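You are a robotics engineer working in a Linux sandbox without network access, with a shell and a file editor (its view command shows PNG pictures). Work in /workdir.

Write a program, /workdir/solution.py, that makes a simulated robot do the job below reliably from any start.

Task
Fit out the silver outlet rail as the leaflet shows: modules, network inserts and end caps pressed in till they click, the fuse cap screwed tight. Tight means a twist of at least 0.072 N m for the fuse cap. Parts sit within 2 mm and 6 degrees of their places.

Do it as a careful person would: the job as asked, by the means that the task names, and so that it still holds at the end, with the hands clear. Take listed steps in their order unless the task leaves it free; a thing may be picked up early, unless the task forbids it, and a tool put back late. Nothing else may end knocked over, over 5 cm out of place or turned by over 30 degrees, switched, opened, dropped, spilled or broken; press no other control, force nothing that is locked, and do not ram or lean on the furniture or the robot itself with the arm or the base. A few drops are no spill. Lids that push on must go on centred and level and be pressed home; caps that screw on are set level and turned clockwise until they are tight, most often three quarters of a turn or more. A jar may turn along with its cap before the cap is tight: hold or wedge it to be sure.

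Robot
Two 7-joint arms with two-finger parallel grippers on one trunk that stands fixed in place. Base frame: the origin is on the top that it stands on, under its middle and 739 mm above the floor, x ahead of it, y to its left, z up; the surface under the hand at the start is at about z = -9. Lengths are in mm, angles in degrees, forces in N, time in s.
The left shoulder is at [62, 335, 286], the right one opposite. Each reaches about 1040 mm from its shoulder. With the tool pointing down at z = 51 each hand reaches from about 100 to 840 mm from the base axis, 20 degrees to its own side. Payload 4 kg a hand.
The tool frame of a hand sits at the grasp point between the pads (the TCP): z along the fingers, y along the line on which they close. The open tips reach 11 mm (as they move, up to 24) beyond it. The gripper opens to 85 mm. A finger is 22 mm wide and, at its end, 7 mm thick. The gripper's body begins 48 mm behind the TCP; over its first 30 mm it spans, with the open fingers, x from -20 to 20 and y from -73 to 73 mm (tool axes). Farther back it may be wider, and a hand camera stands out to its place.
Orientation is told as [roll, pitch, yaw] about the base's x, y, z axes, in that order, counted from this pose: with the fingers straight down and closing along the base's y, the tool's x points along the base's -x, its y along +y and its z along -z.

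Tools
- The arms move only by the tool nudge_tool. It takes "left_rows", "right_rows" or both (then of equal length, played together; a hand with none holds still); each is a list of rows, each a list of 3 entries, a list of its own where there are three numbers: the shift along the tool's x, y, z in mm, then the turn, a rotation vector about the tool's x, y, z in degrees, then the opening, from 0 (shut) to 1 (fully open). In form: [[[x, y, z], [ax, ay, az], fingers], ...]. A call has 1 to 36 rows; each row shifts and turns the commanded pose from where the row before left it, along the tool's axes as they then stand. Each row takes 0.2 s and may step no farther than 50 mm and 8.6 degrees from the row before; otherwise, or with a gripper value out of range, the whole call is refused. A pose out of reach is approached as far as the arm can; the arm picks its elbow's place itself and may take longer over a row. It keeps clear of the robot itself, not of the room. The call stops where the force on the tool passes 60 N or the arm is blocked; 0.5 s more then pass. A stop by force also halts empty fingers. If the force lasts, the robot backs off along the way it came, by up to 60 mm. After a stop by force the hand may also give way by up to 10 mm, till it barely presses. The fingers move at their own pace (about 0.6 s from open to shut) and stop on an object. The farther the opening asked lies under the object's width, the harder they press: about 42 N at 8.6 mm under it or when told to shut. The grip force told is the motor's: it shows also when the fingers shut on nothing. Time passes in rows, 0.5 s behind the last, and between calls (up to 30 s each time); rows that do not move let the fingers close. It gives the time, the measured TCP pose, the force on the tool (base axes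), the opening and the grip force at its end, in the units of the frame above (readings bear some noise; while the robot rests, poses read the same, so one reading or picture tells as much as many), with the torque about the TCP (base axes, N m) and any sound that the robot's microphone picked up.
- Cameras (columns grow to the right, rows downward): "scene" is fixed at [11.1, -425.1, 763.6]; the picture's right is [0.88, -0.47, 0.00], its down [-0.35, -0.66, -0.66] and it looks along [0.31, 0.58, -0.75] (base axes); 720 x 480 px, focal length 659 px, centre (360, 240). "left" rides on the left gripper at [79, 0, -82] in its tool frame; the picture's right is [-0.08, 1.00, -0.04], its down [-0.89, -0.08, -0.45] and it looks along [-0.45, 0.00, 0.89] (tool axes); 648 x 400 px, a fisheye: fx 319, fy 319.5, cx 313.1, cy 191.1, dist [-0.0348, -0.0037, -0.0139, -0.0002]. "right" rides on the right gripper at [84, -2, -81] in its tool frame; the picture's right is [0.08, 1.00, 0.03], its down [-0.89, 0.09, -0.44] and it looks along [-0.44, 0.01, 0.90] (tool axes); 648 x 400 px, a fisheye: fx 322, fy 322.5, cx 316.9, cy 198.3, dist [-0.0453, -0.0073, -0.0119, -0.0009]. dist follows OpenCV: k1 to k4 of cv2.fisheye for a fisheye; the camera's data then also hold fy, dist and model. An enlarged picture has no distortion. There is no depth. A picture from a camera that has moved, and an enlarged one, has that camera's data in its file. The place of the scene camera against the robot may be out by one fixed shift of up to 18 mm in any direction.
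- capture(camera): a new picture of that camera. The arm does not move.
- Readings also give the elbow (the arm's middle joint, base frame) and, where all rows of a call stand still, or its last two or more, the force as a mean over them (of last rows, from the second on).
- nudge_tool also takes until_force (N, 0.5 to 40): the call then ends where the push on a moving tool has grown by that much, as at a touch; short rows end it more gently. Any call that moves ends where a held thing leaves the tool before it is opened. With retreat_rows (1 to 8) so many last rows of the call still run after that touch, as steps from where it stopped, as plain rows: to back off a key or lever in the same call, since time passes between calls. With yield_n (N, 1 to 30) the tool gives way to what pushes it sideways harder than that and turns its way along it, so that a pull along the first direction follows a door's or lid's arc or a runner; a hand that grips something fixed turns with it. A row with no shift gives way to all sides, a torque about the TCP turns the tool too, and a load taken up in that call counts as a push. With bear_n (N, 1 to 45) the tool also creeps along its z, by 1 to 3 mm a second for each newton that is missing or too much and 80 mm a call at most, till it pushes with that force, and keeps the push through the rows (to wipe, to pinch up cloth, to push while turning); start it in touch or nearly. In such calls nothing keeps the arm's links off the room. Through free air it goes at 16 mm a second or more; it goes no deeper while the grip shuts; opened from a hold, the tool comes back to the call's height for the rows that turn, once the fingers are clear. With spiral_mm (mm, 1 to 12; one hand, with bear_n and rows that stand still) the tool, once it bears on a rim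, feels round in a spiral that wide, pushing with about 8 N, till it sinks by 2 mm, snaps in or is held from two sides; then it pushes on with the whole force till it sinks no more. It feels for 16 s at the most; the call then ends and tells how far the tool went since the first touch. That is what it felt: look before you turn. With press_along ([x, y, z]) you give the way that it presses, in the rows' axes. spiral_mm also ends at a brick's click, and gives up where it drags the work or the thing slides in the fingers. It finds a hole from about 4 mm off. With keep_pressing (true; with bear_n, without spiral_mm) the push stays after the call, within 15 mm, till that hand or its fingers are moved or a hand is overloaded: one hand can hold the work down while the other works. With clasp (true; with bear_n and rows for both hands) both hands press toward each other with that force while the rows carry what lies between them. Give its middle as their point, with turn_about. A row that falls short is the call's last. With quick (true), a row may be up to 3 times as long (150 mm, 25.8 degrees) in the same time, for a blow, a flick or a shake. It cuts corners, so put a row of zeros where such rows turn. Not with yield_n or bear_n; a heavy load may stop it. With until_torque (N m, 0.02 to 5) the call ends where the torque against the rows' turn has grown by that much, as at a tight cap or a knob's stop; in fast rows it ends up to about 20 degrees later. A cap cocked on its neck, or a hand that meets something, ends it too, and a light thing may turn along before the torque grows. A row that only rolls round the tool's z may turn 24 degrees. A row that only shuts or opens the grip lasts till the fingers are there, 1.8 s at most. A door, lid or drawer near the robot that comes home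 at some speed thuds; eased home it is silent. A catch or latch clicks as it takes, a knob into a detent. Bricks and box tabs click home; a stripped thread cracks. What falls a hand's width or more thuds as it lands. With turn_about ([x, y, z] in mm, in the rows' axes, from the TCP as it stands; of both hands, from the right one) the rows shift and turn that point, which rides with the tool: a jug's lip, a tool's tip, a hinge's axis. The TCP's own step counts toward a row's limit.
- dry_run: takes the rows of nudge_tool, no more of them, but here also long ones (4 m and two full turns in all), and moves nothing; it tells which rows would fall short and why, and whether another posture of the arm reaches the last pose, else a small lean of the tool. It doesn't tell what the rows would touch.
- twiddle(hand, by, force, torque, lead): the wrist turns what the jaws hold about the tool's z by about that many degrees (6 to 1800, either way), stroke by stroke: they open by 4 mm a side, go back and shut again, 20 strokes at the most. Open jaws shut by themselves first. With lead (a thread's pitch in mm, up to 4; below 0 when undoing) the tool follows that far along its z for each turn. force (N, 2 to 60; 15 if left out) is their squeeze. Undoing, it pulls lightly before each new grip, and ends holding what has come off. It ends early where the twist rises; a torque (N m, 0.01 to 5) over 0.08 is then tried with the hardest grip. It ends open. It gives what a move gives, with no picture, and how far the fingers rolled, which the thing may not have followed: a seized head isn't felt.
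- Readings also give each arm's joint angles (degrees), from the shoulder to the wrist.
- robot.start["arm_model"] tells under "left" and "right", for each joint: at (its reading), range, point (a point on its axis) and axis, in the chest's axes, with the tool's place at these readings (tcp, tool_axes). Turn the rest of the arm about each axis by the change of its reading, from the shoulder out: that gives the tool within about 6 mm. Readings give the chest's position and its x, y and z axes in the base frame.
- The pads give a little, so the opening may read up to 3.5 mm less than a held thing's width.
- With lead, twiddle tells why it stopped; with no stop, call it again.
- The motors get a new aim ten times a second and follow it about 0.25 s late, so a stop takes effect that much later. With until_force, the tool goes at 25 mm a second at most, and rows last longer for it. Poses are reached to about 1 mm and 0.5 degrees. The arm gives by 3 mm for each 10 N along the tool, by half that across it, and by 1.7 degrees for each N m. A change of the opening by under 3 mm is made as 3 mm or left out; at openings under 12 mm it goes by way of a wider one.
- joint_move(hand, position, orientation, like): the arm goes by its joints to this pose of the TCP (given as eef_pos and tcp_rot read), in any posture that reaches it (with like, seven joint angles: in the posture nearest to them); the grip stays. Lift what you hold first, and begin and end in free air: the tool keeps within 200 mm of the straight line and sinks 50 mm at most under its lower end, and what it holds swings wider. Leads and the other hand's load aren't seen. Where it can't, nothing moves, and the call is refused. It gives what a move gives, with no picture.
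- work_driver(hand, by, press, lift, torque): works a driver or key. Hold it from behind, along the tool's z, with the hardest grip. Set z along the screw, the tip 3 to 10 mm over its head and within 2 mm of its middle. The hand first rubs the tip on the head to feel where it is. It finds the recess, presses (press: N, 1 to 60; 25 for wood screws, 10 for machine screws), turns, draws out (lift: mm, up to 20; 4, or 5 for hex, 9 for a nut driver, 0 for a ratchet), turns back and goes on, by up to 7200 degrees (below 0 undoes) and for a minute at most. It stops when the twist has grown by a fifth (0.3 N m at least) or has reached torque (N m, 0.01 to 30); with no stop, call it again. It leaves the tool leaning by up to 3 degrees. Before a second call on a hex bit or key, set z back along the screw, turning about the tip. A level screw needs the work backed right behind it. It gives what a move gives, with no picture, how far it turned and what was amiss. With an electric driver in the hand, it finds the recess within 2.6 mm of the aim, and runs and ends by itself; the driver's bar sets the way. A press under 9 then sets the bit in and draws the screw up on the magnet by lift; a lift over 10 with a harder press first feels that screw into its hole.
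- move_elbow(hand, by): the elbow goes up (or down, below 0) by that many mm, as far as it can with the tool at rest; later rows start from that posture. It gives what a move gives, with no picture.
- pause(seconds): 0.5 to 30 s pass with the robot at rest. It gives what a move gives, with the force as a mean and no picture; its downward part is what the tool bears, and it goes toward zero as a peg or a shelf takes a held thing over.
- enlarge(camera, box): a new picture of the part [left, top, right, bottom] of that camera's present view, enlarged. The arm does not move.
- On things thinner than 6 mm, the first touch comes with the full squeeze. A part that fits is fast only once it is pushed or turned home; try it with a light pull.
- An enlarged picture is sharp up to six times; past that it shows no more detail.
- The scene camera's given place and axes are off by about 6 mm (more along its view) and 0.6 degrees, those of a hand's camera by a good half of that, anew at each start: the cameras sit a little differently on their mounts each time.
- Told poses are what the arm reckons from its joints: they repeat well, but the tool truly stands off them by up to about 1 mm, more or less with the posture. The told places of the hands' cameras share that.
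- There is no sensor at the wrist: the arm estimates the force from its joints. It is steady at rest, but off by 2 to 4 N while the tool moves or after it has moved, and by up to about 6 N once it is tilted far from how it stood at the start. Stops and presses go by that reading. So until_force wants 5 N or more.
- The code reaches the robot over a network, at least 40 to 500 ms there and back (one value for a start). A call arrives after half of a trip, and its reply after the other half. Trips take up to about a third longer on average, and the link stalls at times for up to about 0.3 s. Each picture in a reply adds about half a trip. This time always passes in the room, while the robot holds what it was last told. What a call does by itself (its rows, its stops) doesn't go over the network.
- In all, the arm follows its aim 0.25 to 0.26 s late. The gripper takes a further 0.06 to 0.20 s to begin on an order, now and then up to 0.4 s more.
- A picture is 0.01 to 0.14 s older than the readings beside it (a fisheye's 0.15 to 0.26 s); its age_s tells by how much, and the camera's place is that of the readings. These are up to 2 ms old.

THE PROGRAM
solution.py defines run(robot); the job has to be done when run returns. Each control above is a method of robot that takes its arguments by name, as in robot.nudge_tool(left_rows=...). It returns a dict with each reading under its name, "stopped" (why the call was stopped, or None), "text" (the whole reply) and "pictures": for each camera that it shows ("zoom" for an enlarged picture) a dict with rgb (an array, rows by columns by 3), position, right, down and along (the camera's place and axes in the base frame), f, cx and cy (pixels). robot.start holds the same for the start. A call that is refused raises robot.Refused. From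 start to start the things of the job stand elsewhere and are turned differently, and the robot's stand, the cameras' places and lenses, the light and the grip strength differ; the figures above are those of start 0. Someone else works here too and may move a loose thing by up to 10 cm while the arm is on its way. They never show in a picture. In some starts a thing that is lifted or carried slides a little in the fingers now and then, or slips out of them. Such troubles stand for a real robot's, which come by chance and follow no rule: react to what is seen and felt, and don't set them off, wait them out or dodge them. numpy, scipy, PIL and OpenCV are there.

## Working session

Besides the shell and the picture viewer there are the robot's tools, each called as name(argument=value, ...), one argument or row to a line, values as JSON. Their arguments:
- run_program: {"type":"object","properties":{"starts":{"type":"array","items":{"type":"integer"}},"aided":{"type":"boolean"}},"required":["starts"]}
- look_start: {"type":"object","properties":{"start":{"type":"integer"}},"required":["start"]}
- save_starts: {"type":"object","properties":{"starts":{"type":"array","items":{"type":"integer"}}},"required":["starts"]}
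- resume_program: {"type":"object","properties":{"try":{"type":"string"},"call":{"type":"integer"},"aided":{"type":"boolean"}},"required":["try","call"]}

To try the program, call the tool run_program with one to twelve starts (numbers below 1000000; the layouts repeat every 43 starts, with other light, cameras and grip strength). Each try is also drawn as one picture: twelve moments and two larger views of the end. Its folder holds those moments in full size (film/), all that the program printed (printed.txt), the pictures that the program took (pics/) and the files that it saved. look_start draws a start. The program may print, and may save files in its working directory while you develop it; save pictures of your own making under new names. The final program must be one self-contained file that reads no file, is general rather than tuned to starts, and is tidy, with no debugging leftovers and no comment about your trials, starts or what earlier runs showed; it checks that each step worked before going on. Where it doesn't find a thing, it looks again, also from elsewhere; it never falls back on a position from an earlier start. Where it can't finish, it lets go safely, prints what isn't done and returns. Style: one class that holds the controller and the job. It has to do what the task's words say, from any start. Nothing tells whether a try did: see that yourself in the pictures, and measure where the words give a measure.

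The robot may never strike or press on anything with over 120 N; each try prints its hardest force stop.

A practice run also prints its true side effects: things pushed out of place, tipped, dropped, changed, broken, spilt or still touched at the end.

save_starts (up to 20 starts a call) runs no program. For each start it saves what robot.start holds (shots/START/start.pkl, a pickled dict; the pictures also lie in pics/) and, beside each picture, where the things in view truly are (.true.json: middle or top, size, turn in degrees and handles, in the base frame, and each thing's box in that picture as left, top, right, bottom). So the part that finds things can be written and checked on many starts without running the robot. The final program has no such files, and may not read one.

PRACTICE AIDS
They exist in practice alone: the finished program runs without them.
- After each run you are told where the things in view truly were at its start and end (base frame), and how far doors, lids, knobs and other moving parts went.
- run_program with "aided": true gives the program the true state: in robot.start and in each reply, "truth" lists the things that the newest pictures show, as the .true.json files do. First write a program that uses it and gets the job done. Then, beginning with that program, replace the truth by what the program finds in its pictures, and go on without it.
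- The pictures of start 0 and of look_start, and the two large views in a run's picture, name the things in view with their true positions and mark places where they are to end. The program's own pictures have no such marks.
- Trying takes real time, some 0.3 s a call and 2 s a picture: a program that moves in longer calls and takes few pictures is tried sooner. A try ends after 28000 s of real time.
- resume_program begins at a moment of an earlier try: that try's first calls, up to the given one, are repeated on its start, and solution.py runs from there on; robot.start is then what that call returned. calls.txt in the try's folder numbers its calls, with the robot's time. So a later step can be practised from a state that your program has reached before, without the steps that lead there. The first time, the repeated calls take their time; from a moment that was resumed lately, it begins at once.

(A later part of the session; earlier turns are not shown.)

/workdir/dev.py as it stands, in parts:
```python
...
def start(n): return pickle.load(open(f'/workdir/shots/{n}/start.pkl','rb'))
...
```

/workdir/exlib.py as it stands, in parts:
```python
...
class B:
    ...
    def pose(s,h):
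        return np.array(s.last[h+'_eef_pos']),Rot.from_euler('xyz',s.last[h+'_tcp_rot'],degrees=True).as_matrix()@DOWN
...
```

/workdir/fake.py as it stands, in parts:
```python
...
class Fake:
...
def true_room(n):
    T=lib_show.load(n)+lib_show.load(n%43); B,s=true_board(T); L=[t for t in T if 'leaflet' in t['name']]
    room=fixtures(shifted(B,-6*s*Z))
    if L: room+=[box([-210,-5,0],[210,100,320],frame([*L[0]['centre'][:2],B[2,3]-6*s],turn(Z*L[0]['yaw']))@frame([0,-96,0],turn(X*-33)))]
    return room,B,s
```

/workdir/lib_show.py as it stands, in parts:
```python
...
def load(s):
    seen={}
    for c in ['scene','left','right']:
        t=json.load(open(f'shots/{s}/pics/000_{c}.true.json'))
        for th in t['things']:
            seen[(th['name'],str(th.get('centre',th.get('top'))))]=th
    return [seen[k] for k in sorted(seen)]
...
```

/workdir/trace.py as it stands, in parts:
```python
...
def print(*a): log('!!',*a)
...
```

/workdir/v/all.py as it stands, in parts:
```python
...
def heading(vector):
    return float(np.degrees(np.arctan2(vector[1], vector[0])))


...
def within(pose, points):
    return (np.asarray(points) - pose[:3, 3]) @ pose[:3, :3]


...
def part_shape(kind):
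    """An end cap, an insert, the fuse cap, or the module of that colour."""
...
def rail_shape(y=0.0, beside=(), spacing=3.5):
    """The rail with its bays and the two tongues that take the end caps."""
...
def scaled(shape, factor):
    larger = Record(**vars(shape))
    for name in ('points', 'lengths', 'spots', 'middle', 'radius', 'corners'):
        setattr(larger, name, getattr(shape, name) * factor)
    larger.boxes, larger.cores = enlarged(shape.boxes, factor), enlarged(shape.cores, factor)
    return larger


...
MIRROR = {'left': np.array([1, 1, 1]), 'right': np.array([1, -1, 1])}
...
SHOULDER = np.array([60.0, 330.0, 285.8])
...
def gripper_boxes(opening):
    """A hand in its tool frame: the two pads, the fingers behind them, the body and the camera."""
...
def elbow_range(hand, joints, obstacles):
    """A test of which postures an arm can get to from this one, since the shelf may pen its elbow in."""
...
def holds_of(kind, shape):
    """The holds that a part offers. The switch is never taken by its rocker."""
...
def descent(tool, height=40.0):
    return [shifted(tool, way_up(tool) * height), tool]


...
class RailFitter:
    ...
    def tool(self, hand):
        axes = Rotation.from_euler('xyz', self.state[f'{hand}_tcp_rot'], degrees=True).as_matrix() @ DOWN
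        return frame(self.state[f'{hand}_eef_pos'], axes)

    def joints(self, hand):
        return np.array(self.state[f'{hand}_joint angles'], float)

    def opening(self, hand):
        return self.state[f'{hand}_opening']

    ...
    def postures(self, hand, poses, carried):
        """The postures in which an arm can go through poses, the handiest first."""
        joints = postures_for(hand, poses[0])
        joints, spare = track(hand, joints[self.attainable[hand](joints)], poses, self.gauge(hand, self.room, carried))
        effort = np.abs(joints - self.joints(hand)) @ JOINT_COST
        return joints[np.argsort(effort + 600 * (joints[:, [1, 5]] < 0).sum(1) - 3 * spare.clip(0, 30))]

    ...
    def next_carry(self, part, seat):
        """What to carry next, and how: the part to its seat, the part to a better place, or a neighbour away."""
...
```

```bash
cd /workdir && for s in 2 49 55; do echo "=========== $s"; grep -v "^#\|rail\|home\| grip " runs/027_start$s/log.txt | cut -c1-170; done
```

```text
=========== 2
  @35 spot 16s black [388  13  21] t85; grey [476 411  15] t1; white [471  72  24] t0; white [435 150  24] t0; red [319 384  23] t0; green [321 307  23] t0; yellow [365 1
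== @35 grey
  plan 0s grey left seat press w 31 cost 2.9 lean 10>10 tilt 1>0
  @37 resight grey 0.79/0.87/159 0.31/0.73/-44 moved 0.8 0.2 tilt 1 err [-0.4 -0.4 -1.8] tilt 0 yaw -99.0
== @51 teal
  plan 0s teal left seat press w 47 cost 1.8 lean 0>0 tilt 0>0
  @53 resight teal 0.88/0.90/286 0.31/0.82/-18 0.29/0.75/-39 0.44/0.88/99 moved 0.9 0.4 tilt 0 err [-1.1 -1.1 -0.4] tilt 0 yaw 167.0
== @68 fuse cap
  plan 1s fuse cap right seat press w 25 cost 2.6 lean 1>0 tilt 1>0
  @76 resight fuse cap 0.57/0.98/48 0.26/0.61/-20 moved 0.6 0.4 tilt 1 err [-0.5  0.2 -1.3] tilt 0 yaw -121.0
== @93 fuse cap
== @138 insert
  @144 resight insert 0.54/0.88/85 0.58/0.72/76 0.37/0.82/6 0.39/0.66/-2 moved 0.8 1.3 tilt 97 err [-1.8 -0.7  1.8] tilt 90 yaw -165.0
  plan 4s insert left detour  w 23 cost 6.9 lean 46>45 tilt 97>90
  @147 resight insert 0.82/0.97/79 0.77/0.97/74 0.67/0.96/53 0.63/0.96/48 moved 0.5 0.6 tilt 97 err [-1.3 -0.6  1.8] tilt 90 yaw -165.0
== @163 insert
  plan 0s insert left seat  w 16 cost 8.3 lean 35>55 tilt 90>0
  @165 resight insert 0.84/0.78/59 0.60/0.79/32 0.49/0.79/21 0.45/0.79/16 moved 1.6 5.5 tilt 90 err [-0.9  0.4 -0.3] tilt 90 yaw -156.0
== @179 insert
== @185 insert
  @189 resight insert 0.90/0.91/213 0.78/0.84/164 0.65/0.88/112 0.64/0.81/102 moved 0.5 0.4 tilt 90 err [-0.6  0.  -0.6] tilt 90 yaw -121.0
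  plan 1s insert left detour  w 18 cost 5.3 lean 30>60 tilt 90>0
  @193 resight insert 0.90/0.84/107 0.81/0.80/87 0.63/0.78/53 0.66/0.72/50 moved 0.5 0.6 tilt 90 err [-0.9 -0.3 -0.5] tilt 90 yaw -121.0
!! insert: joint_move was refused: it found no way there; nothing moved
== @223 insert
  plan 0s insert left seat press w 16 cost 2.5 lean 0>0 tilt 0>0
  @230 resight insert 0.85/0.73/102 0.76/0.76/91 0.54/0.65/33 0.51/0.70/30 moved 0.4 0.7 tilt 1 err [-1.   0.6  0.1] tilt 0 yaw 60.0
== @248 insert
== @259 insert
== @272 insert
== @283 insert
== @293 end cap
  @305 resight end cap 0.79/0.86/347 0.67/0.86/268 moved 1.4 0.5 tilt 89 err [-0.6 -0.5 -1. ] tilt 90 yaw 39.0
  plan 1s end cap right seat  w 55 cost 7.8 lean 49>40 tilt 89>0
  @313 resight end cap 0.83/0.99/187 0.84/0.99/227 moved 0.6 177.2 tilt 88 err [-0.5  0.1 -0.8] tilt 90 yaw 39.0
!! end cap: it lies another way round
== @313 end cap
  plan 0s end cap left seat  w 55 cost 6.7 lean 28>60 tilt 88>0
  @318 resight end cap 0.85/0.95/176 0.85/0.95/176 moved 0.7 0.5 tilt 89 err [-0.2 -0.5 -0.9] tilt 90 yaw 39.0
!! end cap: it slipped out of the fingers
== @325 end cap
  @335 resight end cap 0.60/0.88/252 0.72/0.90/351 moved 1.6 177.9 tilt 89 err [-0.1 -0.7  0.6] tilt 90 yaw 172.0
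  plan 3s end cap left detour  w 44 cost 4.8 lean 54>35 tilt 89>90
  @337 resight end cap 0.80/0.88/145 0.80/0.88/145 moved 1.4 0.3 tilt 89 err [-1.4 -1.2  0.5] tilt 90 yaw 172.0
== @354 end cap
  plan 0s end cap left seat  w 19 cost 6.7 lean 40>50 tilt 90>0
  @358 resight end cap 0.82/0.78/69 0.82/0.78/70 moved 2.2 1.4 tilt 89 err [0.  0.3 0.3] tilt 90 yaw -59.0
== @373 end cap
== @388 end cap
  @392 resight white 0.88/0.96/265 0.37/0.62/-36 0.50/0.87/85 0.44/0.70/26 moved 1.7 0.2 tilt 0 err [-1.6  1.4  0.1] tilt 0 yaw 10.0
  @392 resight red 0.89/0.90/715 0.32/0.82/-30 0.39/0.82/68 0.39/0.84/96 moved 1.3 0.7 tilt 1 err [-0.5  0.4 -1.8] tilt 0 yaw 99.0
  @392 resight green 0.81/0.96/490 0.33/0.78/-49 moved 0.5 1.0 tilt 1 err [-0.7  0.2 -1.2] tilt 0 yaw 25.0
  @392 resight yellow 0.89/0.99/277 0.34/0.91/26 moved 1.6 0.5 tilt 0 err [-1.3  1.2  0.4] tilt 0 yaw -42.0
  @392 spot 0s end cap [427 325  13] t90?;
  @407 resight end cap 0.79/0.94/378 0.66/0.93/292 moved 1.2 0.2 tilt 90 err [-0.9  0.4 -1.9] tilt 90 yaw -170.0
  plan 1s end cap right detour  w 55 cost 5.9 lean 35>55 tilt 90>0
!! end cap: the right arm finds no way
== @409 end cap
  plan 1s end cap right detour  w 55 cost 6.6 lean 40>50 tilt 90>0
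!! end cap: the right arm finds no way
== @409 end cap
  plan 1s end cap right detour  w 55 cost 7.0 lean 35>55 tilt 90>0
!! end cap: the right arm finds no way
== @409 end cap
  plan 1s end cap right detour  w 55 cost 8.1 lean 40>50 tilt 90>0
!! end cap: the right arm finds no way
== @409 end cap
  plan 1s end cap right detour  w 55 cost 8.5 lean 35>55 tilt 90>0
!! end cap: the right arm finds no way
== @409 end cap
  plan 1s end cap right detour  w 55 cost 9.6 lean 40>50 tilt 90>0
!! end cap: the right arm finds no way
=========== 49
  @36 spot 20s black [361 126  16] t0; grey [439 329  10] t180; white [357 -28  15] t0; white [484 -16  13] t11; red [393 212  15] t0; green [358 -99  15] t0; yellow [387
== @36 grey
  plan 2s grey left detour  w 40 cost 4.9 lean 35>61 tilt 180>84
  @40 resight grey 0.74/0.92/217 0.36/0.92/51 moved 0.7 0.9 tilt 180 err [ 0.1  0.4 -0.3] tilt 180 yaw -129.0
== @56 grey
  plan 1s grey left seat  w 48 cost 5.8 lean 24>60 tilt 84>0
  @63 resight grey 0.71/0.99/189 0.26/0.86/-21 moved 0.6 0.4 tilt 84 err [-0.1 -0.   0. ] tilt 84 yaw 60.0
== @80 grey
== @92 teal
  plan 0s teal left seat press w 41 cost 2.0 lean 0>0 tilt 0>0
  @94 resight teal 0.81/0.91/233 0.32/0.83/0 0.38/0.78/16 0.35/0.88/38 moved 0.8 0.3 tilt 0 err [ 0.7  0.5 -0.7] tilt 0 yaw -171.0
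== @111 fuse cap
  plan 0s fuse cap left seat press w 21 cost 2.5 lean 1>0 tilt 1>0
  @113 resight fuse cap 0.60/0.98/47 0.27/0.62/-15 moved 1.7 0.2 tilt 1 err [ 1.6  0.8 -1.9] tilt 0 yaw -97.0
== @126 fuse cap
== @187 insert
  @191 resight insert 0.81/0.95/184 0.65/0.83/103 0.50/0.92/61 0.45/0.76/25 moved 1.4 0.7 tilt 90 err [ 1.4  0.5 -0.3] tilt 90 yaw 156.0
  plan 0s insert right seat  w 16 cost 10.1 lean 30>60 tilt 90>0
  @200 resight insert 0.88/0.93/105 0.81/0.72/87 0.61/0.76/44 0.67/0.61/45 moved 1.0 0.9 tilt 91 err [ 0.4  0.1 -0.3] tilt 90 yaw 156.0
!! insert: the fingers did not close on it
== @205 insert
  @212 resight insert 0.85/0.92/203 0.72/0.79/134 0.51/0.87/66 0.49/0.75/41 moved 1.6 0.5 tilt 90 err [ 0.4 -0.5  0. ] tilt 90 yaw -45.0
  plan 1s insert left detour  w 16 cost 8.2 lean 60>30 tilt 90>0
  @223 resight insert 0.70/0.96/44 0.67/0.96/32 0.54/0.95/27 0.46/0.95/18 moved 0.8 0.4 tilt 90 err [1.  0.1 0. ] tilt 90 yaw -45.0
== @233 insert
  plan 0s insert left seat  w 14 cost 3.0 lean 0>0 tilt 0>0
  @238 resight insert 0.87/0.95/102 0.84/0.66/89 0.52/0.67/26 0.60/0.55/37 moved 1.3 0.8 tilt 1 err [0.5 0.6 0.1] tilt 0 yaw -30.0
== @249 insert
== @254 insert
  @258 resight white 0.85/0.78/461 0.40/0.56/-99 0.42/0.63/-11 0.33/0.58/-182 moved 1.4 0.8 tilt 1 err [0.9 1.2 0.4] tilt 0 yaw -166.0
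  @258 resight green 0.78/0.97/444 0.34/0.71/-68 moved 1.5 0.7 tilt 1 err [ 1.1  0.9 -0.1] tilt 0 yaw 95.0
  @258 resight yellow 0.83/0.94/233 0.32/0.72/-31 moved 2.4 0.6 tilt 1 err [1.7 2.5 0.3] tilt 0 yaw 25.0
  @258 resight end cap 0.81/0.99/379 0.71/0.99/347 moved 1.7 0.5 tilt 89 err [ 1.9  0.9 -0.4] tilt 90 yaw -173.0
  @258 spot 1s insert [ 310 -191    7] t88?;
  @262 resight insert 0.70/0.74/111 0.82/0.87/179 0.55/0.71/49 0.59/0.84/81 moved 0.8 178.9 tilt 91 err [ 1.3  0.8 -0.2] tilt 90 yaw 156.0
  plan 1s insert right detour  w 16 cost 6.6 lean 31>60 tilt 91>0
  @270 resight insert 0.87/0.93/104 0.79/0.74/78 0.63/0.76/46 0.67/0.64/46 moved 2.1 0.3 tilt 91 err [-0.2 -0.8 -0.2] tilt 90 yaw 156.0
!! insert: joint_move was refused: it found no way there; nothing moved
== @299 insert
  plan 1s insert left seat  w 14 cost 3.8 lean 0>0 tilt 0>0
  @307 resight insert 0.83/0.90/90 0.68/0.51/49 0.50/0.63/20 0.58/0.49/30 moved 2.0 0.4 tilt 0 err [-0.  -0.9  0.2] tilt 0 yaw -120.0
== @327 insert
== @333 end cap
  @345 resight end cap 0.75/0.97/354 0.63/0.96/276 moved 0.6 0.6 tilt 89 err [0.4 0.6 0.4] tilt 90 yaw -70.0
  plan 1s end cap left seat  w 48 cost 5.8 lean 34>55 tilt 89>0
  @347 resight end cap 0.82/0.92/164 0.60/0.91/115 moved 0.5 0.6 tilt 88 err [0.  0.9 0.3] tilt 90 yaw -70.0
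== @358 end cap
== @365 end cap
  plan 1s end cap left seat  w 48 cost 6.0 lean 59>30 tilt 89>0
  @367 resight end cap 0.76/0.99/171 0.70/0.99/185 moved 0.6 179.7 tilt 91 err [ 0.9  0.1 -0.5] tilt 90 yaw -174.0
!! end cap: it lies another way round
== @367 end cap
  plan 30s end cap right detour  w 38 cost 5.4 lean 35>55 tilt 91>90
  @372 resight end cap 0.82/0.98/153 0.83/0.98/153 moved 0.6 0.6 tilt 90 err [ 1.2 -0.4 -0.7] tilt 90 yaw -174.0
== @387 end cap
  plan 1s end cap left detour  w 17 cost 4.6 lean 60>30 tilt 90>0
  @394 resight end cap 0.49/0.79/28 0.43/0.78/18 moved 2.0 1.2 tilt 90 err [-2.6 -4.5 -0.2] tilt 90 yaw -28.0
== @405 end cap
  plan 0s end cap left seat press w 48 cost 1.6 lean 0>0 tilt 0>0
  @407 resight end cap 0.73/0.95/136 0.78/0.94/160 moved 2.6 179.3 tilt 179 
!! end cap: it lies another way round
== @407 end cap
  plan 23s end cap left detour  w 17 cost 4.6 lean 61>30 tilt 179>90
!! end cap: joint_move was refused: it found no way there; nothing moved
== @415 end cap
  plan 24s end cap left detour  w 17 cost 4.6 lean 56>35 tilt 179>90
!! end cap: joint_move was refused: it found no way there; nothing moved
=========== 55
  @42 spot 20s black [ 274 -123   18] t1; grey [ 303 -333   17] t0; white [286 -58  17] t0; white [ 379 -285   16] t0; red [ 306 -246   16] t0; green [ 303 -167   16] t0;
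== @42 grey
  plan 0s grey right seat press w 28 cost 2.6 lean 0>0 tilt 0>0
  @50 resight grey 0.82/0.92/169 0.25/0.76/-62 moved 0.4 0.5 tilt 0 err [-0.5  0.6  1. ] tilt 0 yaw -70.0
== @71 teal
  plan 0s teal left seat press w 42 cost 2.5 lean 0>0 tilt 0>0
  @80 resight teal 0.79/0.74/183 0.38/0.64/-27 0.35/0.63/-37 0.46/0.69/39 moved 0.2 0.5 tilt 0 err [ 0.1 -0.2  0.2] tilt 0 yaw -67.0
== @96 fuse cap
  plan 1s fuse cap left detour  w 22 cost 6.4 lean 29>60 tilt 89>0
  @101 resight fuse cap 0.61/0.90/49 0.21/0.59/-35 moved 0.6 0.8 tilt 89 err [0.4 0.7 0.3] tilt 90 yaw 89.0
== @111 fuse cap
  plan 0s fuse cap left seat press w 22 cost 2.5 lean 0>0 tilt 0>0
  @116 resight fuse cap 0.65/0.66/31 0.18/0.44/-52 moved 1.2 0.1 tilt 0 err [-1.6 -1.1  0.1] tilt 0 yaw 96.0
== @130 fuse cap
== @188 insert
  @200 resight insert 0.89/0.95/198 0.77/0.82/167 0.55/0.89/76 0.55/0.76/64 moved 1.2 0.8 tilt 90 err [-0.8  0.  -0. ] tilt 90 yaw -66.0
  plan 3s insert right detour  w 20 cost 3.6 lean 20>20 tilt 90>90
  @204 resight insert 0.81/0.97/78 0.76/0.97/71 0.66/0.94/47 0.60/0.94/41 moved 1.6 0.4 tilt 90 err [0.7 0.4 0. ] tilt 90 yaw -66.0
== @214 insert
  plan 0s insert right seat  w 16 cost 9.1 lean 30>60 tilt 90>0
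  @218 resight insert 0.91/0.89/110 0.86/0.74/91 0.64/0.75/53 0.68/0.64/51 moved 1.1 0.6 tilt 90 err [0.1 0.8 0.6] tilt 90 yaw -180.0
== @234 insert
== @252 insert
  @260 resight insert 0.87/0.93/204 0.78/0.78/159 0.61/0.85/99 0.61/0.74/90 moved 0.8 0.5 tilt 91 err [-1.1  0.4  0.8] tilt 90 yaw 41.0
  plan 15s insert right detour  w 16 cost 7.4 lean 54>55 tilt 91>90
  @264 resight insert 0.00/0.00/0 0.00/0.00/0 0.00/0.00/0 0.00/0.00/0 moved 0.0 0.0 tilt 91 err [-1.1  0.4  0.8] tilt 90 yaw 41.0
!! insert: it is not where it was
== @264 insert
  @271 resight end cap 0.80/0.92/350 0.80/0.91/301 moved 1.4 2.2 tilt 91 err [0.3 0.4 0.6] tilt 90 yaw -67.0
  @271 spot 1s insert [ 254 -498    3] t91?;
  @280 resight insert 0.87/0.95/199 0.76/0.78/146 0.55/0.88/74 0.55/0.73/60 moved 0.9 0.9 tilt 90 err [-0.2  0.5  0.4] tilt 90 yaw 41.0
  plan 10s insert right detour  w 16 cost 8.0 lean 50>50 tilt 90>90
  @284 resight insert 0.69/0.86/21 0.69/0.86/30 0.50/0.85/12 0.55/0.85/19 moved 1.3 179.9 tilt 90 err [-1.5  0.6  0.4] tilt 90 yaw 41.0
!! insert: it lies another way round
== @284 insert
!! insert: no hand can take it
== @284 insert
  @291 resight end cap 0.80/0.92/331 0.79/0.92/317 moved 1.3 2.2 tilt 91 err [0.3 0.3 0.5] tilt 90 yaw -67.0
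  @291 spot 1s insert [ 254 -498    2] t90?;
  @300 resight insert 0.88/0.96/202 0.78/0.79/156 0.63/0.88/103 0.57/0.73/70 moved 0.3 0.9 tilt 90 err [-0.3  0.6  0.1] tilt 90 yaw 41.0
  plan 9s insert right detour  w 16 cost 8.9 lean 55>55 tilt 90>90
  @304 resight insert 0.52/0.00/7 0.52/0.00/6 0.53/0.00/7 0.60/0.00/14 moved 0.1 0.1 tilt 90 err [-0.2  0.7  0.1] tilt 90 yaw 41.0
== @314 insert
  plan 1s insert right detour  w 16 cost 5.8 lean 40>50 tilt 90>0
  @319 resight insert 0.90/0.96/110 0.82/0.76/92 0.59/0.78/44 0.56/0.66/34 moved 1.2 0.6 tilt 90 err [-0.4  0.1  0.6] tilt 90 yaw 30.0
== @333 insert
  plan 1s insert right seat  w 14 cost 4.7 lean 20>20 tilt 0>0
  @335 resight insert 0.82/0.94/92 0.76/0.56/71 0.52/0.60/22 0.60/0.43/32 moved 1.1 0.9 tilt 1 err [ 0.3 -0.3  0.7] tilt 0 yaw 30.0
== @348 end cap
  plan 0s end cap right seat press w 49 cost 1.6 lean 0>0 tilt 0>0
  @352 resight end cap 0.84/0.90/134 0.56/0.87/80 moved 1.7 1.8 tilt 2 err [-1.  -0.6 -0.3] tilt 0 yaw -143.0
== @368 end cap
  plan 3s end cap left detour  w 49 cost 5.1 lean 29>60 tilt 89>0
  @374 resight end cap 0.80/0.95/160 0.57/0.95/113 moved 0.7 1.3 tilt 90 err [-0.6  0.5  0.3] tilt 90 yaw -67.0
!! end cap: the fingers did not close on it
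== @379 end cap
  @385 resight white 0.91/0.94/311 0.44/0.68/25 0.59/0.79/118 0.43/0.69/18 moved 0.8 0.1 tilt 0 err [-1.2  0.1  0.2] tilt 0 yaw -74.0
  @385 resight red 0.88/0.90/294 0.43/0.77/46 0.52/0.80/95 0.48/0.82/96 moved 0.8 0.1 tilt 0 err [-0.8  0.5  0.1] tilt 0 yaw -31.0
  @385 spot 1s end cap [ 300 -375    8] t87?;
  @397 resight end cap 0.82/0.93/339 0.65/0.94/260 moved 0.8 2.8 tilt 90 err [-0.9 -0.2 -0.7] tilt 90 yaw -67.0
  plan 3s end cap right detour  w 49 cost 2.2 lean 10>10 tilt 90>90
  @399 resight end cap 0.84/0.93/164 0.71/0.93/158 moved 0.3 0.9 tilt 89 err [-0.7 -0.4 -0.7] tilt 90 yaw -67.0
== @409 end cap
  plan 0s end cap right seat  w 49 cost 7.0 lean 55>35 tilt 90>0
  @414 resight end cap 0.78/0.95/176 0.72/0.95/186 moved 2.5 178.9 tilt 91 err [-0.5  2.3  0.5] tilt 90 yaw -150.0
!! end cap: it lies another way round
== @414 end cap
  plan 12s end cap right detour  w 39 cost 7.0 lean 30>60 tilt 91>90
  @418 resight end cap 0.79/0.94/152 0.79/0.94/152 moved 1.8 1.1 tilt 91 err [-0.7  0.4  0.3] tilt 90 yaw -150.0
== @433 end cap
  plan 37s end cap right detour  w 17 cost 1.8 lean 0>0 tilt 90>90
  @435 resight end cap 0.76/0.89/90 0.71/0.88/89 moved 1.0 0.5 tilt 90 err [-0.4  0.   0.7] tilt 90 yaw 90.0
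CRASH Traceback (most recent call last):
  File "solution.py", line 1902, in run
    try: RailFitter(Spy(robot)).fit_out()
         ~~~~~~~~~~~~~~~~~~~~~~~~~~~~~~^^
  File "solution.py", line 1809, in fit_out
    self.advance(seat)
    ~~~~~~~~~~~~^^^^^^
  File "solution.py", line 1867, in play
    try: b=before(self,*a) if before else None
           ~~~~~~^^^^^^^^^
  File "solution.py", line 1910, in limit
    if s.state['time']>1100: raise SystemExit
                             ^^^^^^^^^^^^^^^^
SystemExit
```

```bash
cd /workdir && cat fake.py t_plan.py; grep -B3 -A3 "REFUSED" runs/027_start2/log.txt runs/027_start49/log.txt -h | cut -c1-200 | head -70
```

```text
from dev import *
class Fake:
    class Refused(Exception): pass
    def __init__(s,n):
        s.start=start(n); s.q={h:np.array(s.start[h+'_joint angles']) for h in MIRROR}; s.op=dict.fromkeys(MIRROR,85.); s.t=0; s.calls=[]
    def reply(s):
        r={'stopped':None,'text':'','time':s.t}
        for h in MIRROR:
            T=arm_chain(h,s.q[h][None])[2][0]
            r.update({h+'_eef_pos':T[:3,3].tolist(),h+'_tcp_rot':Rotation.from_matrix(T[:3,:3]@DOWN).as_euler('xyz',degrees=True).tolist(),h+'_joint angles':s.q[h].tolist(),h+'_opening':s.op[h],h+'_contact_force':[0,0,0]})
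        return r
    def nudge_tool(s,left_rows=None,right_rows=None,**k):
        h='left' if left_rows else 'right'; T=arm_chain(h,s.q[h][None])[2][0]
        for a,b,c in left_rows or right_rows:
            T=T@frame(a,turn(np.array(b))); s.q[h]=follow(h,s.q[h][None],T)[0][0]; s.op[h]=c*85; s.t+=.2
        s.calls.append('n'); return s.reply()
    def enlarge(s,camera,box): s.calls.append('P'); return {'pictures':{'zoom':s.start['pictures'][camera]}}
    def joint_move(s,hand,position,orientation,like):
        s.t+=1+abs(s.q[hand]-like).max()/20; s.q[hand]=np.array(like); s.calls.append('j'); return s.reply()
def true_room(n):
    T=lib_show.load(n)+lib_show.load(n%43); B,s=true_board(T); L=[t for t in T if 'leaflet' in t['name']]
    room=fixtures(shifted(B,-6*s*Z))
    if L: room+=[box([-210,-5,0],[210,100,320],frame([*L[0]['centre'][:2],B[2,3]-6*s],turn(Z*L[0]['yaw']))@frame([0,-96,0],turn(X*-33)))]
    return room,B,s
from fake import *
from t_true import kind_of
ORDER=['black','grey','white','white','red','green','yellow','teal']
def world(n):
    f=Fake(n); b=RailFitter(f); _,b.board,s=true_room(n); b.scale=s; b.ceiling=b.board[2,3]+60*s+8
    T=lib_show.load(n); L=[t for t in T+lib_show.load(n%43) if 'leaflet' in t['name']][0]
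    b.furnish(frame([*L['centre'][:2],b.board[2,3]],turn(Z*L['yaw']))@frame([0,-96,0],turn(X*58)),222)
    b.rail=b.board@frame(RAIL_ON_BOARD*s); b.bare_rail=scaled(rail_shape(),s); b.seats=seats_for(ORDER,s); rng=np.random.default_rng(n)
    for t in T:
        k=kind_of(t['name'])
        if k and not any(p.kind==k and np.linalg.norm(apply(p.pose,p.shape.middle)-t['centre'])<9 for p in b.parts):
            sh=scaled(part_shape(k),s); rest=resting_poses(sh); h=t['foot_top_z'][1]-t['foot_top_z'][0]
            r=rest[0] if t['tilt']<30 else rest[3] if t['tilt']>150 else min(rest[1:2 if sh.round else 3],key=lambda r:abs(highest(placed(sh.boxes,r))-h))
            p=yawed(t['yaw'])@r; p=shifted(p,(t['centre']-apply(p,sh.middle))*[1,1,0]); p=shifted(p,Z*(b.board[2,3] if t['tilt']%90 not in(0,84) or t['foot_top_z'][0]>b.board[2,3]-3 else b.board[2,3]-6*s))
            b.parts.append(Record(kind=k,shape=sh,holds=holds_of(k,sh),pose=p,known=True,certain=True,views=[],seat=None))
    return f,b
def tilt(T): return int(round(np.degrees(np.arcsin(T[2,0]))))
if __name__=='__main__':
  for n in map(int,sys.argv[1:]):
    f,b=world(n); out=[]; t00=time.time()
    for seat in b.seats:
        for it in range(5):
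            c=[p for p in b.parts if p.kind==seat.kind and not p.seat]
            if not c: out.append(seat.kind+' none;'); break
            t0=time.time()
            try:
                p,pl=b.next_carry(c[0],seat); dt=time.time()-t0
                i=np.argmin(np.linalg.norm(pl.hold.places-pl.grip[:3,3],axis=1))
                plain=pl.presses and not tilt(p.pose@pl.grip)
                out.append('%s %s'%(p.kind[:3],pl.hand[0])+('' if plain else ' %s %d>%d a%d%s'%('xyz'[abs(pl.grip[:3,1]).argmax()],tilt(p.pose@pl.grip),tilt(pl.end@pl.grip),pl.hold.areas[i],'' if pl.seat else ' DOWN%d'%angle_between(pl.end[:3,2],Z)))+(' %.0fs'%dt if dt>4 else '')+';')
                b.park(OTHER[pl.hand]); b.asked[pl.hand]=pl.opening; b.travel(pl.hand,descent(p.pose@pl.grip)); b.travel(pl.hand,descent(pl.end@pl.grip))
            except Setback as e:
                out.append('FAIL %s %s;'%(seat.kind,e)); c[0].known=True
                if 'no hand' in str(e): c[0].seat=seat; break
                b.failures.append((pl.hand,id(pl.hold))); continue
            p.pose=pl.end
            if pl.seat: p.seat=seat; break
    print(n,'%.0fs'%(time.time()-t00),*out,flush=True)
#178 507s assume<swing joint l [-293.0, 820.8, 204.1] [-14.5, 30.6, -24.2] F [-0.8, 1.3, 0.1] op 18.1 q [103 -61 -99  80 -42  58 -12] dq 1 
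#179 510s assume<swing joint l [-358.2, 549.7, 537.9] [24.8, 46.5, 45.7] F [0.3, 2.3, 0.4] op 18.1 q [111 -39 -62  82 -22  64 -40] dq 1 
#180 512s assume<swing joint l [-294.6, 146.2, 566.5] [36.8, 20.2, 106.8] F [-0.8, 2.6, -0.5] op 18.1 q [115 -15 -31  82  -1  70 -69] dq 5 
#181 REFUSED joint_move left joint_move was refused: it found no way there; nothing moved [ 128.    9.    6.   84.   23.   75. -101.] [115. -15. -31.  82.  -1.  70. -69.]
#182 REFUSED joint_move left joint_move was refused: it found no way there; nothing moved [122.  -3. -13.  83.  11.  72. -85.] [115. -15. -31.  82.  -1.  70. -69.]
#183 514s assume<assume joint l [-252.3, 60.2, 533.2] [32.3, 15.3, 119.4] F [0.3, 1.5, -0.5] op 18.1 q [114  -9 -25  83   3  71 -75] dq 5 
#184 REFUSED joint_move left joint_move was refused: it found no way there; nothing moved [122.  -3. -13.  83.  11.  72. -85.] [114.  -9. -25.  83.   3.  71. -75.]
#185 517s assume<swing joint l [-86.8, 36.6, 595.1] [31.2, 33.1, 133.5] F [0.2, 1.5, -2.4] op 18.1 q [ 81 -24 -27  83   0  76 -54] dq 2 
#186 519s assume<swing joint l [15.4, 86.2, 626.4] [18.1, 50.4, 141.9] F [-0.8, -0.7, -2.3] op 18.1 q [ 59 -36 -30  83   7  82 -43] dq 6 
#187 521s assume<swing joint l [46.1, 135.4, 627.3] [-14.7, 60.6, 134.4] F [-0.3, -1.7, -1.0] op 18.1 q [ 45 -39 -46  82  25  93 -46] dq 29 
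#188 524s assume<swing joint l [251.7, -28.0, 511.0] [35.4, 5.6, -158.4] F [-0.3, 0.6, -0.8] op 18.1 q [ 21 -13 -29  89 -13  67 -70] dq 0 
#189 526s assume<swing joint l [95.9, -196.0, 419.2] [20.4, -47.2, -145.6] F [1.3, 1.0, -0.7] op 18.1 q [ 34   9 -36  99 -45  48 -87] dq 1 
#190 530s assume<swing joint l [-34.4, -258.3, 302.6] [-53.9, -36.4, -66.6] F [0.6, 1.6, -1.8] op 18.1 q [  49   30  -39  109  -79   29 -104] dq 1 
#191 REFUSED joint_move left joint_move was refused: it found no way there; nothing moved [  28.   53.  -32.  131. -116.   37. -168.] [  49.   30.  -39.  109.  -79.   29. -104.]
#192 534s assume<assume joint l [56.1, -214.8, 193.3] [-59.7, 21.9, -26.4] F [0.1, 0.2, -0.3] op 18.1 q [  38   42  -36  120  -98   33 -136] dq 0 
#193 537s assume<assume joint l [124.3, -146.5, 102.7] [-0.3, 60.1, 59.7] F [0.8, 0.3, -0.5] op 18.1 q [  27   54  -32  131 -116   36 -167] dq 1 
#194 538s move<travel nudge l rows=3 [124.4, -146.6, 102.8] [0.5, 60.1, 60.3] F [1.2, 1.3, -0.9] op 18.1 
--
#290 742s set_fingers<pick nudge l rows=1 [443.6, 329.5, 33.2] [0.2, 28.5, 23.3] F [-0.8, 0.3, 1.8] op 55.7 
#291 743s move<pick nudge l rows=3 [443.3, 328.5, 73.3] [-0.1, 28.8, 23.2] F [0.0, 1.7, -1.5] op 55.7 
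#292 744s move<withdraw nudge l rows=3 [444.0, 328.5, 106.1] [-0.1, 28.8, 23.2] F [-0.5, 1.0, -1.8] op 55.7 
#293 REFUSED joint_move left it slipped out of the fingers [-48.  60. -62. 101.  16.  74.  74.] [-41.  65. -70.  90.  36.  86. 108.]
#294 748s set_fingers<let_go nudge l rows=1 [422.8, 318.5, 109.0] [6.9, 30.1, 38.2] F [-0.5, 1.0, -1.2] op 61.2 
!! end cap: it slipped out of the fingers
== @325 end cap
--
#308 780s move<withdraw nudge l rows=3 [410.8, -84.5, 106.1] [-1.6, 54.3, 57.5] F [0.3, 1.3, -2.7] op 44.1 
#309 783s assume<swing joint l [427.3, -173.0, 263.5] [-39.0, 44.3, 22.2] F [1.0, 1.1, -2.3] op 44.1 q [ 20  40 -16  86 123 -56 -36] dq 1 
#310 786s assume<swing joint l [473.9, -235.1, 282.9] [-27.8, 59.1, 67.4] F [0.8, 0.4, -2.0] op 44.1 q [ 14  41 -39  96  92 -17 -37] dq 1 
#311 REFUSED joint_move left joint_move was refused: it found no way there; nothing moved [  8.  42. -62. 106.  62.  23. -39.] [ 14.  41. -39.  96.  92. -17. -37.]
#312 788s assume<assume joint l [454.9, -210.9, 246.1] [-2.6, 53.3, 102.5] F [0.1, 0.9, -1.5] op 44.1 q [ 11  41 -50 101  73   3 -35] dq 4 
#313 790s assume<assume joint l [387.5, -156.6, 199.4] [10.4, 36.8, 120.2] F [0.7, -0.4, -2.5] op 44.1 q [  8  43 -62 106  62  23 -39] dq 0 
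#314 792s assume<swing joint l [172.0, 43.0, 181.4] [14.7, -6.4, 120.4] F [0.3, 1.3, 0.5] op 44.1 q [  2  41 -82 116  29  60 -38] dq 3 
--
#245 644s assume<swing joint r [236.2, 11.1, 356.7] [-29.7, 22.4, -177.5] F [-1.8, 2.6, 0.8] op 16.0 q [ 33 -15 -24 120 -11  38 -43] dq 0 
#246 646s assume<swing joint r [246.0, -203.2, 399.3] [-23.9, 42.7, 164.7] F [-3.1, 6.2, -0.2] op 16.0 q [ 16 -49 -15 129  -2  52 -36] dq 1 
#247 649s assume<swing joint r [165.3, -355.5, 358.4] [-25.9, 56.1, 139.2] F [-2.8, 3.4, 0.2] op 16.0 q [  0 -83  -6 138   7  66 -30] dq 0 
#248 REFUSED joint_move right joint_move was refused: it found no way there; nothing moved [  6. -94. -45. 137. -20.  69. -45.] [ -0. -83.  -6. 138.   7.  66. -30.]
#249 REFUSED joint_move right joint_move was refused: it found no way there; nothing moved [  3. -88. -26. 138.  -6.  67. -37.] [ -0. -83.  -6. 138.   7.  66. -30.]
#250 REFUSED joint_move right joint_move was refused: it found no way there; nothing moved [  1. -86. -16. 138.   1.  66. -34.] [ -0. -83.  -6. 138.   7.  66. -30.]
#251 653s assume<swing joint r [200.8, -257.4, 295.7] [28.3, 9.7, -92.2] F [-2.0, 2.8, 1.0] op 16.0 q [ 42 -45  -8 138  12  62  34] dq 0 
#252 657s assume<swing joint r [124.7, -176.6, 199.5] [-11.5, -11.6, 21.0] F [-1.1, 0.7, 0.1] op 16.0 q [ 82  -6 -10 137  16  57  98] dq 0 
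#253 662s assume<swing joint r [41.2, -220.3, 100.1] [-12.4, 38.0, 131.9] F [-4.0, 3.0, -0.8] op 16.0 q [120  33 -18 137  23  54 158] dq 6 
#254 REFUSED joint_move right joint_move was refused: it found no way there; nothing moved [130.  53. -19. 137.  46.  64. 162.] [120.  33. -18. 137.  23.  54. 158.]
#255 664s assume<assume joint r [78.5, -200.0, 95.8] [-10.4, 50.1, 152.2] F [-3.5, 2.3, -0.5] op 16.0 q [123  43 -20 137  35  60 158] dq 2 
#256 REFUSED joint_move right joint_move was refused: it found no way there; nothing moved [130.  53. -19. 137.  46.  64. 162.] [123.  43. -20. 137.  35.  60. 158.]
#257 REFUSED joint_move right joint_move was refused: it found no way there; nothing moved [127.  48. -19. 137.  40.  62. 160.] [123.  43. -20. 137.  35.  60. 158.]
#258 667s assume<swing joint r [3.6, -167.3, 159.8] [-17.0, 12.0, 78.5] F [-1.9, 1.2, -0.1] op 16.0 q [ 93  14 -30 130  12  59 128] dq 2 
#259 670s assume<swing joint r [-40.7, -91.7, 273.1] [11.0, -1.0, 16.6] F [-1.3, 1.8, 0.0] op 16.0 q [ 66 -16 -36 124 -11  58  99] dq 1 
#260 672s assume<swing joint r [213.8, -101.7, 249.7] [8.2, -7.8, -23.4] F [-0.2, 1.8, 0.1] op 16.0 q [ 44  -7 -17 125   6  53  92] dq 1 
--
#369 954s assume<swing joint l [261.8, -22.7, 549.0] [39.7, 48.3, 152.4] F [4.4, 1.7, 3.6] op 63.2 q [101 -30  30 106  10  41 -24] dq 2 
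#370 958s assume<swing joint l [6.9, 154.9, 613.0] [26.0, 63.1, 90.6] F [3.9, 0.9, 1.8] op 63.2 q [ 58 -42  21 103 -50  94  50] dq 54 
#371 961s assume<swing joint l [-264.5, 46.8, 599.0] [45.5, 51.5, 73.3] F [1.5, 1.7, 2.3] op 63.2 q [ 75 -17 -21  98 -65  71  40] dq 2 
#372 REFUSED joint_move left joint_move was refused: it found no way there; nothing moved [ 86.   4. -42. 103. -54.  78.  31.] [ 75. -17. -21.  98. -65.  71.  40.]
#373 962s assume<assume joint l [-317.3, 117.9, 506.2] [48.6, 32.9, 59.0] F [2.5, 0.9, 2.8] op 63.2 q [ 80  -7 -32 100 -60  75  36] dq 1 
#374 963s assume<assume joint l [-333.4, 220.3, 445.5] [53.4, 16.6, 43.6] F [2.3, 1.8, 3.4] op 63.2 q [ 86   3 -41 103 -55  78  31] dq 1 
#375 REFUSED joint_move left joint_move was refused: it found no way there; nothing moved [107.  22. -30.  94. -10.  69. -30.] [ 86.   3. -41. 103. -55.  78.  31.]
#376 REFUSED joint_move left joint_move was refused: it found no way there; nothing moved [ 97.  12. -36.  99. -32.  73.   1.] [ 86.   3. -41. 103. -55.  78.  31.]
#377 REFUSED joint_move left joint_move was refused: it found no way there; nothing moved [ 91.   8. -38. 101. -44.  76.  16.] [ 86.   3. -41. 103. -55.  78.  31.]
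!! end cap: joint_move was refused: it found no way there; nothing moved
== @415 end cap
  plan 24s end cap left detour  w 17 cost 4.6 lean 56>35 tilt 179>90
#378 REFUSED joint_move left joint_move was refused: it found no way there; nothing moved [107.  19. -21.  93. -11.  66. -46.] [ 86.   3. -41. 103. -55.  78.  31.]
#379 REFUSED joint_move left joint_move was refused: it found no way there; nothing moved [ 97.  11. -31.  98. -33.  72.  -7.] [ 86.   3. -41. 103. -55.  78.  31.]
#380 REFUSED joint_move left joint_move was refused: it found no way there; nothing moved [ 91.   7. -36. 101. -44.  75.  12.] [ 86.   3. -41. 103. -55.  78.  31.]
!! end cap: joint_move was refused: it found no way there; nothing moved
#381 989s assume<swing joint l [-190.1, 103.6, 500.7] [20.1, 27.5, 62.6] F [0.5, 1.4, 1.2] op 63.2 q [ 93 -18 -16  94 -29  80  13] dq 2 
#382 992s assume<swing joint l [76.9, 109.6, 651.0] [24.0, 50.2, 108.1] F [0.2, 0.6, 0.2] op 63.2 q [ 79 -35  14  84 -22  84  12] dq 25 
```

```bash
cd /workdir && cat > st.py <<'E'
from fake import *
def restore(run,n):
    k=int(run.split('start')[1]); f=Fake(k if k<87 else k%43); b=RailFitter(f); d=pickle.load(open('runs/%s/s%04d.pkl'%(run,n),'rb'))
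    vars(b).update(d); b.bare_rail=scaled(rail_shape(),b.scale)
    for p in b.parts: p.shape=scaled(part_shape(p.kind),b.scale); p.holds=holds_of(p.kind,p.shape)
    for h in MIRROR: f.q[h]=b.joints(h); f.op[h]=b.opening(h)
    b.attainable={h:elbow_range(h,b.joints(h),b.room) for h in MIRROR}
    return f,b
E
cat > t_f.py <<'E'
from st import *
print({k:(v['range'] if 'range' in v else v) for k,v in enumerate(start(0)['arm_model']['left']['joints'])} if 'joints' in start(0)['arm_model']['left'] else start(0)['arm_model']['left'])
for run,n,kind in (('027_start58',104,'fuse cap'),('027_start2',409,'end cap')):
    f,b=restore(run,n); seat=[s for s in b.seats if s.kind==kind and not s.done][0]; p=[p for p in b.parts if p.kind==kind and not p.seat][0]
    print(run,'board',b.board[:3,3],heading(b.board[:3,0]),b.joints('left'),b.joints('right'),b.parked,'part',within(b.board,p.pose[:3,3]))
    print('shoulders',within(b.board,SHOULDER),within(b.board,SHOULDER*[1,-1,1]),'left tcp',within(b.board,b.tool('left')[:3,3]))
    p,pl=b.next_carry(p,seat); T=p.pose@pl.grip; print(pl.hand,'tool z in board',T[:3,2]@b.board[:3,:3])
    print(b.postures(pl.hand,descent(T),gripper_boxes(30))[:5])
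Q=np.array([[start(n)[h+'_joint angles'] for h in MIRROR] for n in range(43)])
print('q2<0 left',(Q[:,0,1]<0).sum(),'right',(Q[:,1,1]<0).sum())
for n in range(43):
    try: room,B,s=true_room(n)
    except: continue
    print(n,'yaw %4.0f'%(heading(B[:3,0])+90),*[('%s %s %s'%(within(B,SHOULDER*MIRROR[h])[:2].round().astype(int),Q[n,i].round().astype(int),'PEN' if Q[n,i,1]<0 and not elbow_range(h,Q[n,i],room)(np.array([[0,50,50,0,0,0,0.],[0,50,-50,0,0,0,0]])).any() else '')) for i,h in enumerate(MIRROR)])
E
python t_f.py
```

```text
{'at': [27.15, 16.14, 4.17, 98.02, -1.4, 65.8, 157.21], 'range': [[-175.0, 175.0], [-126.0, 126.0], [-175.0, 175.0], [2.0, 145.0], [-175.0, 175.0], [-117.0, 117.0], [-175.0, 175.0]], 'point': [[60.0, 330.0, -128.3], [62.5, 334.8, 0.0], [117.4, 313.8, 202.1], [167.0, 281.2, 404.1], [340.0, 202.2, 318.8], [429.2, 164.8, 275.5], [429.2, 164.3, 108.0]], 'axis': [[0.0, 0.0, -1.0], [0.4563, 0.8898, 0.0], [0.2474, -0.1269, 0.9606], [0.3929, 0.9194, 0.0202], [0.8425, -0.351, -0.4087], [0.3838, 0.9234, -0.0021], [0.0005, -0.0024, -1.0]], 'slides': [False, False, False, False, False, False, False], 'tcp': [429.3, 163.9, -34.0], 'tool_axes': [[-1.0, -0.0039, -0.0005], [-0.0039, 1.0, -0.0025], [0.0005, -0.0024, -1.0]]}
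027_start58 board [306.33 -97.17  -3.3 ] -59.40636070569888 [-162.2  -65.3  -72.   129.1  -59.9   87.3  -95.4] [  55.1   23.    46.1  139.6  -36.9   28.3 -127.5] {'left'} part [131.99 175.79  22.04]
shoulders [-493.12    5.37  289.02] [  75.01 -330.53  289.12] left tcp [-510.7   290.17  130.1 ]
right tool z in board [ 0.42  0.25 -0.88]
[[  72.9    49.3    48.32  110.74  -21.78   21.11  -49.67]
 [  65.75   45.     36.17  110.48    6.65   19.78  -75.91]
 [  78.34   54.61   58.96  110.93  -43.26   26.24  -30.4 ]
 [  56.91   42.03   22.47  110.14   32.79   22.89  -99.82]
 [  46.85   40.68    7.63  109.74   50.79   29.01 -115.47]]
027_start2 board [331.69 123.03   6.04] -81.54875073615922 [  1.9  45.1 102.5 109.5 -43.9  84.6 -39.5] [ -45.5   15.5  -45.5  107.8   12.5   61.7 -154.8] {'left'} part [-181.94  144.66    7.91]
shoulders [-244.65 -238.33  279.75] [ 408.18 -335.33  279.74] left tcp [-510.08    0.17  229.86]
right tool z in board [ 0.09  0.56 -0.82]
[[ 64.8   71.95 -37.1   44.36  72.91  76.49  78.55]
 [ 70.68  68.52 -16.13  44.86  53.56  68.81  82.71]
 [ 67.56  69.99 -26.71  44.59  63.4   72.5   80.27]
 [ 62.49  74.31 -47.26  44.16  82.16  80.68  77.53]
 [ 74.08  67.61  -5.4   45.15  43.33  65.55  85.87]]
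q2<0 left 2 right 13
0 yaw    4 [-300 -212] [ 27  16   4  98  -1  66 157]  [ 358 -258] [149 -45  80  94  45  95 111] 
1 yaw  -15 [ -96 -337] [-44  44 -76  93  43  78 142]  [ 542 -167] [ 44  18   5 100  -2  61 142] 
2 yaw    8 [-242 -240] [-43  36 -96  99  36  86 123]  [ 412 -332] [ -6  34 -43  84  23  71 141] 
3 yaw   -4 [-216 -269] [-26  40 -78  80  39  90 132]  [ 443 -223] [ -19   48 -111   94   45  102   92] 
4 yaw   -2 [-470 -283] [ 42  27 -12  79   6  75 126]  [ 189 -260] [  18   42   88   89  -42   89 -111] 
5 yaw    5 [-361 -229] [ -7  38 -50  82  30  73 134]  [ 296 -287] [-39  38 -83  90  38  86 135] 
6 yaw   -7 [-275 -331] [-13  18 -47  92  13  76 144]  [ 380 -251] [-34  37 -74  91  36  79 136] 
7 yaw   14 [-394 -159] [  8  36 -37  63  20  87 140]  [ 246 -319] [-29  16 -61  93  14  79 146] 
8 yaw   -4 [-422 -264] [ 49  28  -1  85   1  67 130]  [ 237 -218] [  21   43   88   88  -43   90 -114] 
9 yaw    7 [-484 -188] [ 10  43 -56  78  35  78 114]  [ 172 -269] [  -8   26   33   85  -14   73 -138] 
10 yaw   11 [-447 -212] [ 25  40 -19  50  12  91 140]  [ 201 -338] [  30   22   64   97  -21   74 -141] 
11 yaw    0 [-380 -271] [ 13  25 -26  88  11  70 139]  [ 280 -271] [  35   36   67   88  -33   79 -146] 
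12 yaw    3 [-565 -193] [  8  55 -92  84  55  94  86]  [  94 -227] [ -46   30  -14   79    7   72 -148] 
13 yaw   -5 [-258 -324] [ -9  18 -40  98  12  68 146]  [ 400 -266] [ -2  18 -34  94  10  71 146] 
14 yaw   -4 [-463 -253] [ 33  44 -10  36   7 101 141]  [ 195 -207] [-141  -39  -74   95  -38   96 -114] 
15 yaw   31 [-493    8] [-106  -40  -76  112  -39   82 -140] PEN [  73 -332] [  -4   20   36   82  -12   81 -140] 
16 yaw    6 [-452 -161] [ 20  38 -21  63  13  81 141]  [ 204 -230] [ -31   18  -13   97    4   66 -163] 
17 yaw   10 [-304 -194] [157 -48  92  79  48  96 123]  [ 346 -309] [-24  33 -64  84  30  82 140] 
18 yaw   -8 [-189 -310] [-10  16 -40  96  11  72 148]  [ 465 -218] [-22  38 -65  86  35  78 134] 
19 yaw   -5 [-454 -303] [ 43  28 -10  81   5  72 126]  [ 203 -245] [  35   28   77   95  -28   79 -134] 
20 yaw    8 [-304 -178] [-14  38 -49  81  29  74 143]  [ 350 -270] [-16  37 -93  90  36  92 104] 
21 yaw    3 [-317 -229] [-14  41 -64  82  37  80 130]  [ 342 -263] [-51  41 -93  96  41  87 135] 
22 yaw    1 [-461 -186] [ 34  43  -6  44   4  93 142]  [ 199 -197] [104 -51  73 102  49  95 146] 
23 yaw    7 [-413 -235] [ 28  23  -6  86   2  72 146]  [ 242 -316] [  30   32   65   83  -29   83 -145] 
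24 yaw   -9 [-345 -308] [ 32  32 -11  80   6  69 137]  [ 307 -205] [109 -52  77  89  51 101 154] 
25 yaw   -7 [-502 -274] [ 42  49   4  29  -4 102 141]  [ 153 -194] [ -38   -4   -9  111   -1   73 -151] 
26 yaw   12 [-399 -174] [ 48  19   6  89  -2  72 138]  [ 247 -311] [121 -31  75 100  30  89 131] 
27 yaw    1 [-484 -197] [ 58  28  10  80  -5  73 133]  [ 176 -208] [ -24   12   13  103   -3   66 -142] 
28 yaw   -4 [-345 -305] [ 28  32 -17  80  10  70 134]  [ 314 -259] [-56  41 -94 100  41  86 136] 
29 yaw   -2 [-286 -283] [ 59  20  44  86 -14  80 166]  [ 373 -260] [144 -41  80  94  40  94 115] 
30 yaw    3 [-317 -223] [ 40  20  14  85  -5  75 154]  [ 342 -257] [144 -42  80  96  41  92 114] 
31 yaw    9 [-396 -177] [ 18  35 -23  54  13  93 144]  [ 256 -281] [  11   29   46   82  -21   78 -144] 
32 yaw    2 [-446 -171] [ 48  38   5  68  -3  74 137]  [ 213 -194] [  20   42   88   91  -42   88 -111] 
33 yaw   -7 [-466 -315] [ 50  37   9  52  -6  92 137]  [ 189 -235] [-152  -43  -76   93  -42   98 -106] 
34 yaw   12 [-455 -108] [ 13  40 -66  82  37  81 101]  [ 190 -245] [105 -50  75  91  49 101 154] 
35 yaw    5 [-411 -227] [ 37  19  11  87  -4  74 154]  [ 246 -285] [  28   36   65   80  -32   84 -145] 
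36 yaw  -11 [-189 -350] [-16  28 -48  86  21  76 147]  [ 459 -224] [ 21  14  -3  94   1  71 156] 
37 yaw    4 [-390 -194] [ 18  37 -23  60  13  85 142]  [ 269 -240] [-56  40 -96  97  40  88 137] 
38 yaw    8 [-285 -184] [-26  40 -86  95  40  83 116]  [ 368 -276] [-15  33 -50  89  26  70 141] 
39 yaw    3 [-467 -172] [ 37  40 -23  52  14  91 125]  [ 192 -206] [ 96 -36  58 115  30  87 134] 
40 yaw  -11 [-167 -331] [-38  35 -81  86  35  88 138]  [ 481 -205] [ -3  38 -54  68  30  88 135] 
41 yaw    9 [-471 -126] [ 19  38 -60  75  33  84 104]  [ 180 -229] [ -79  -22  -40  113  -14   84 -138] 
42 yaw   10 [-480 -107] [ 20  37 -39  72  23  78 123]  [ 170 -222] [-131  -41  -67   98  -38   98 -116] 
```

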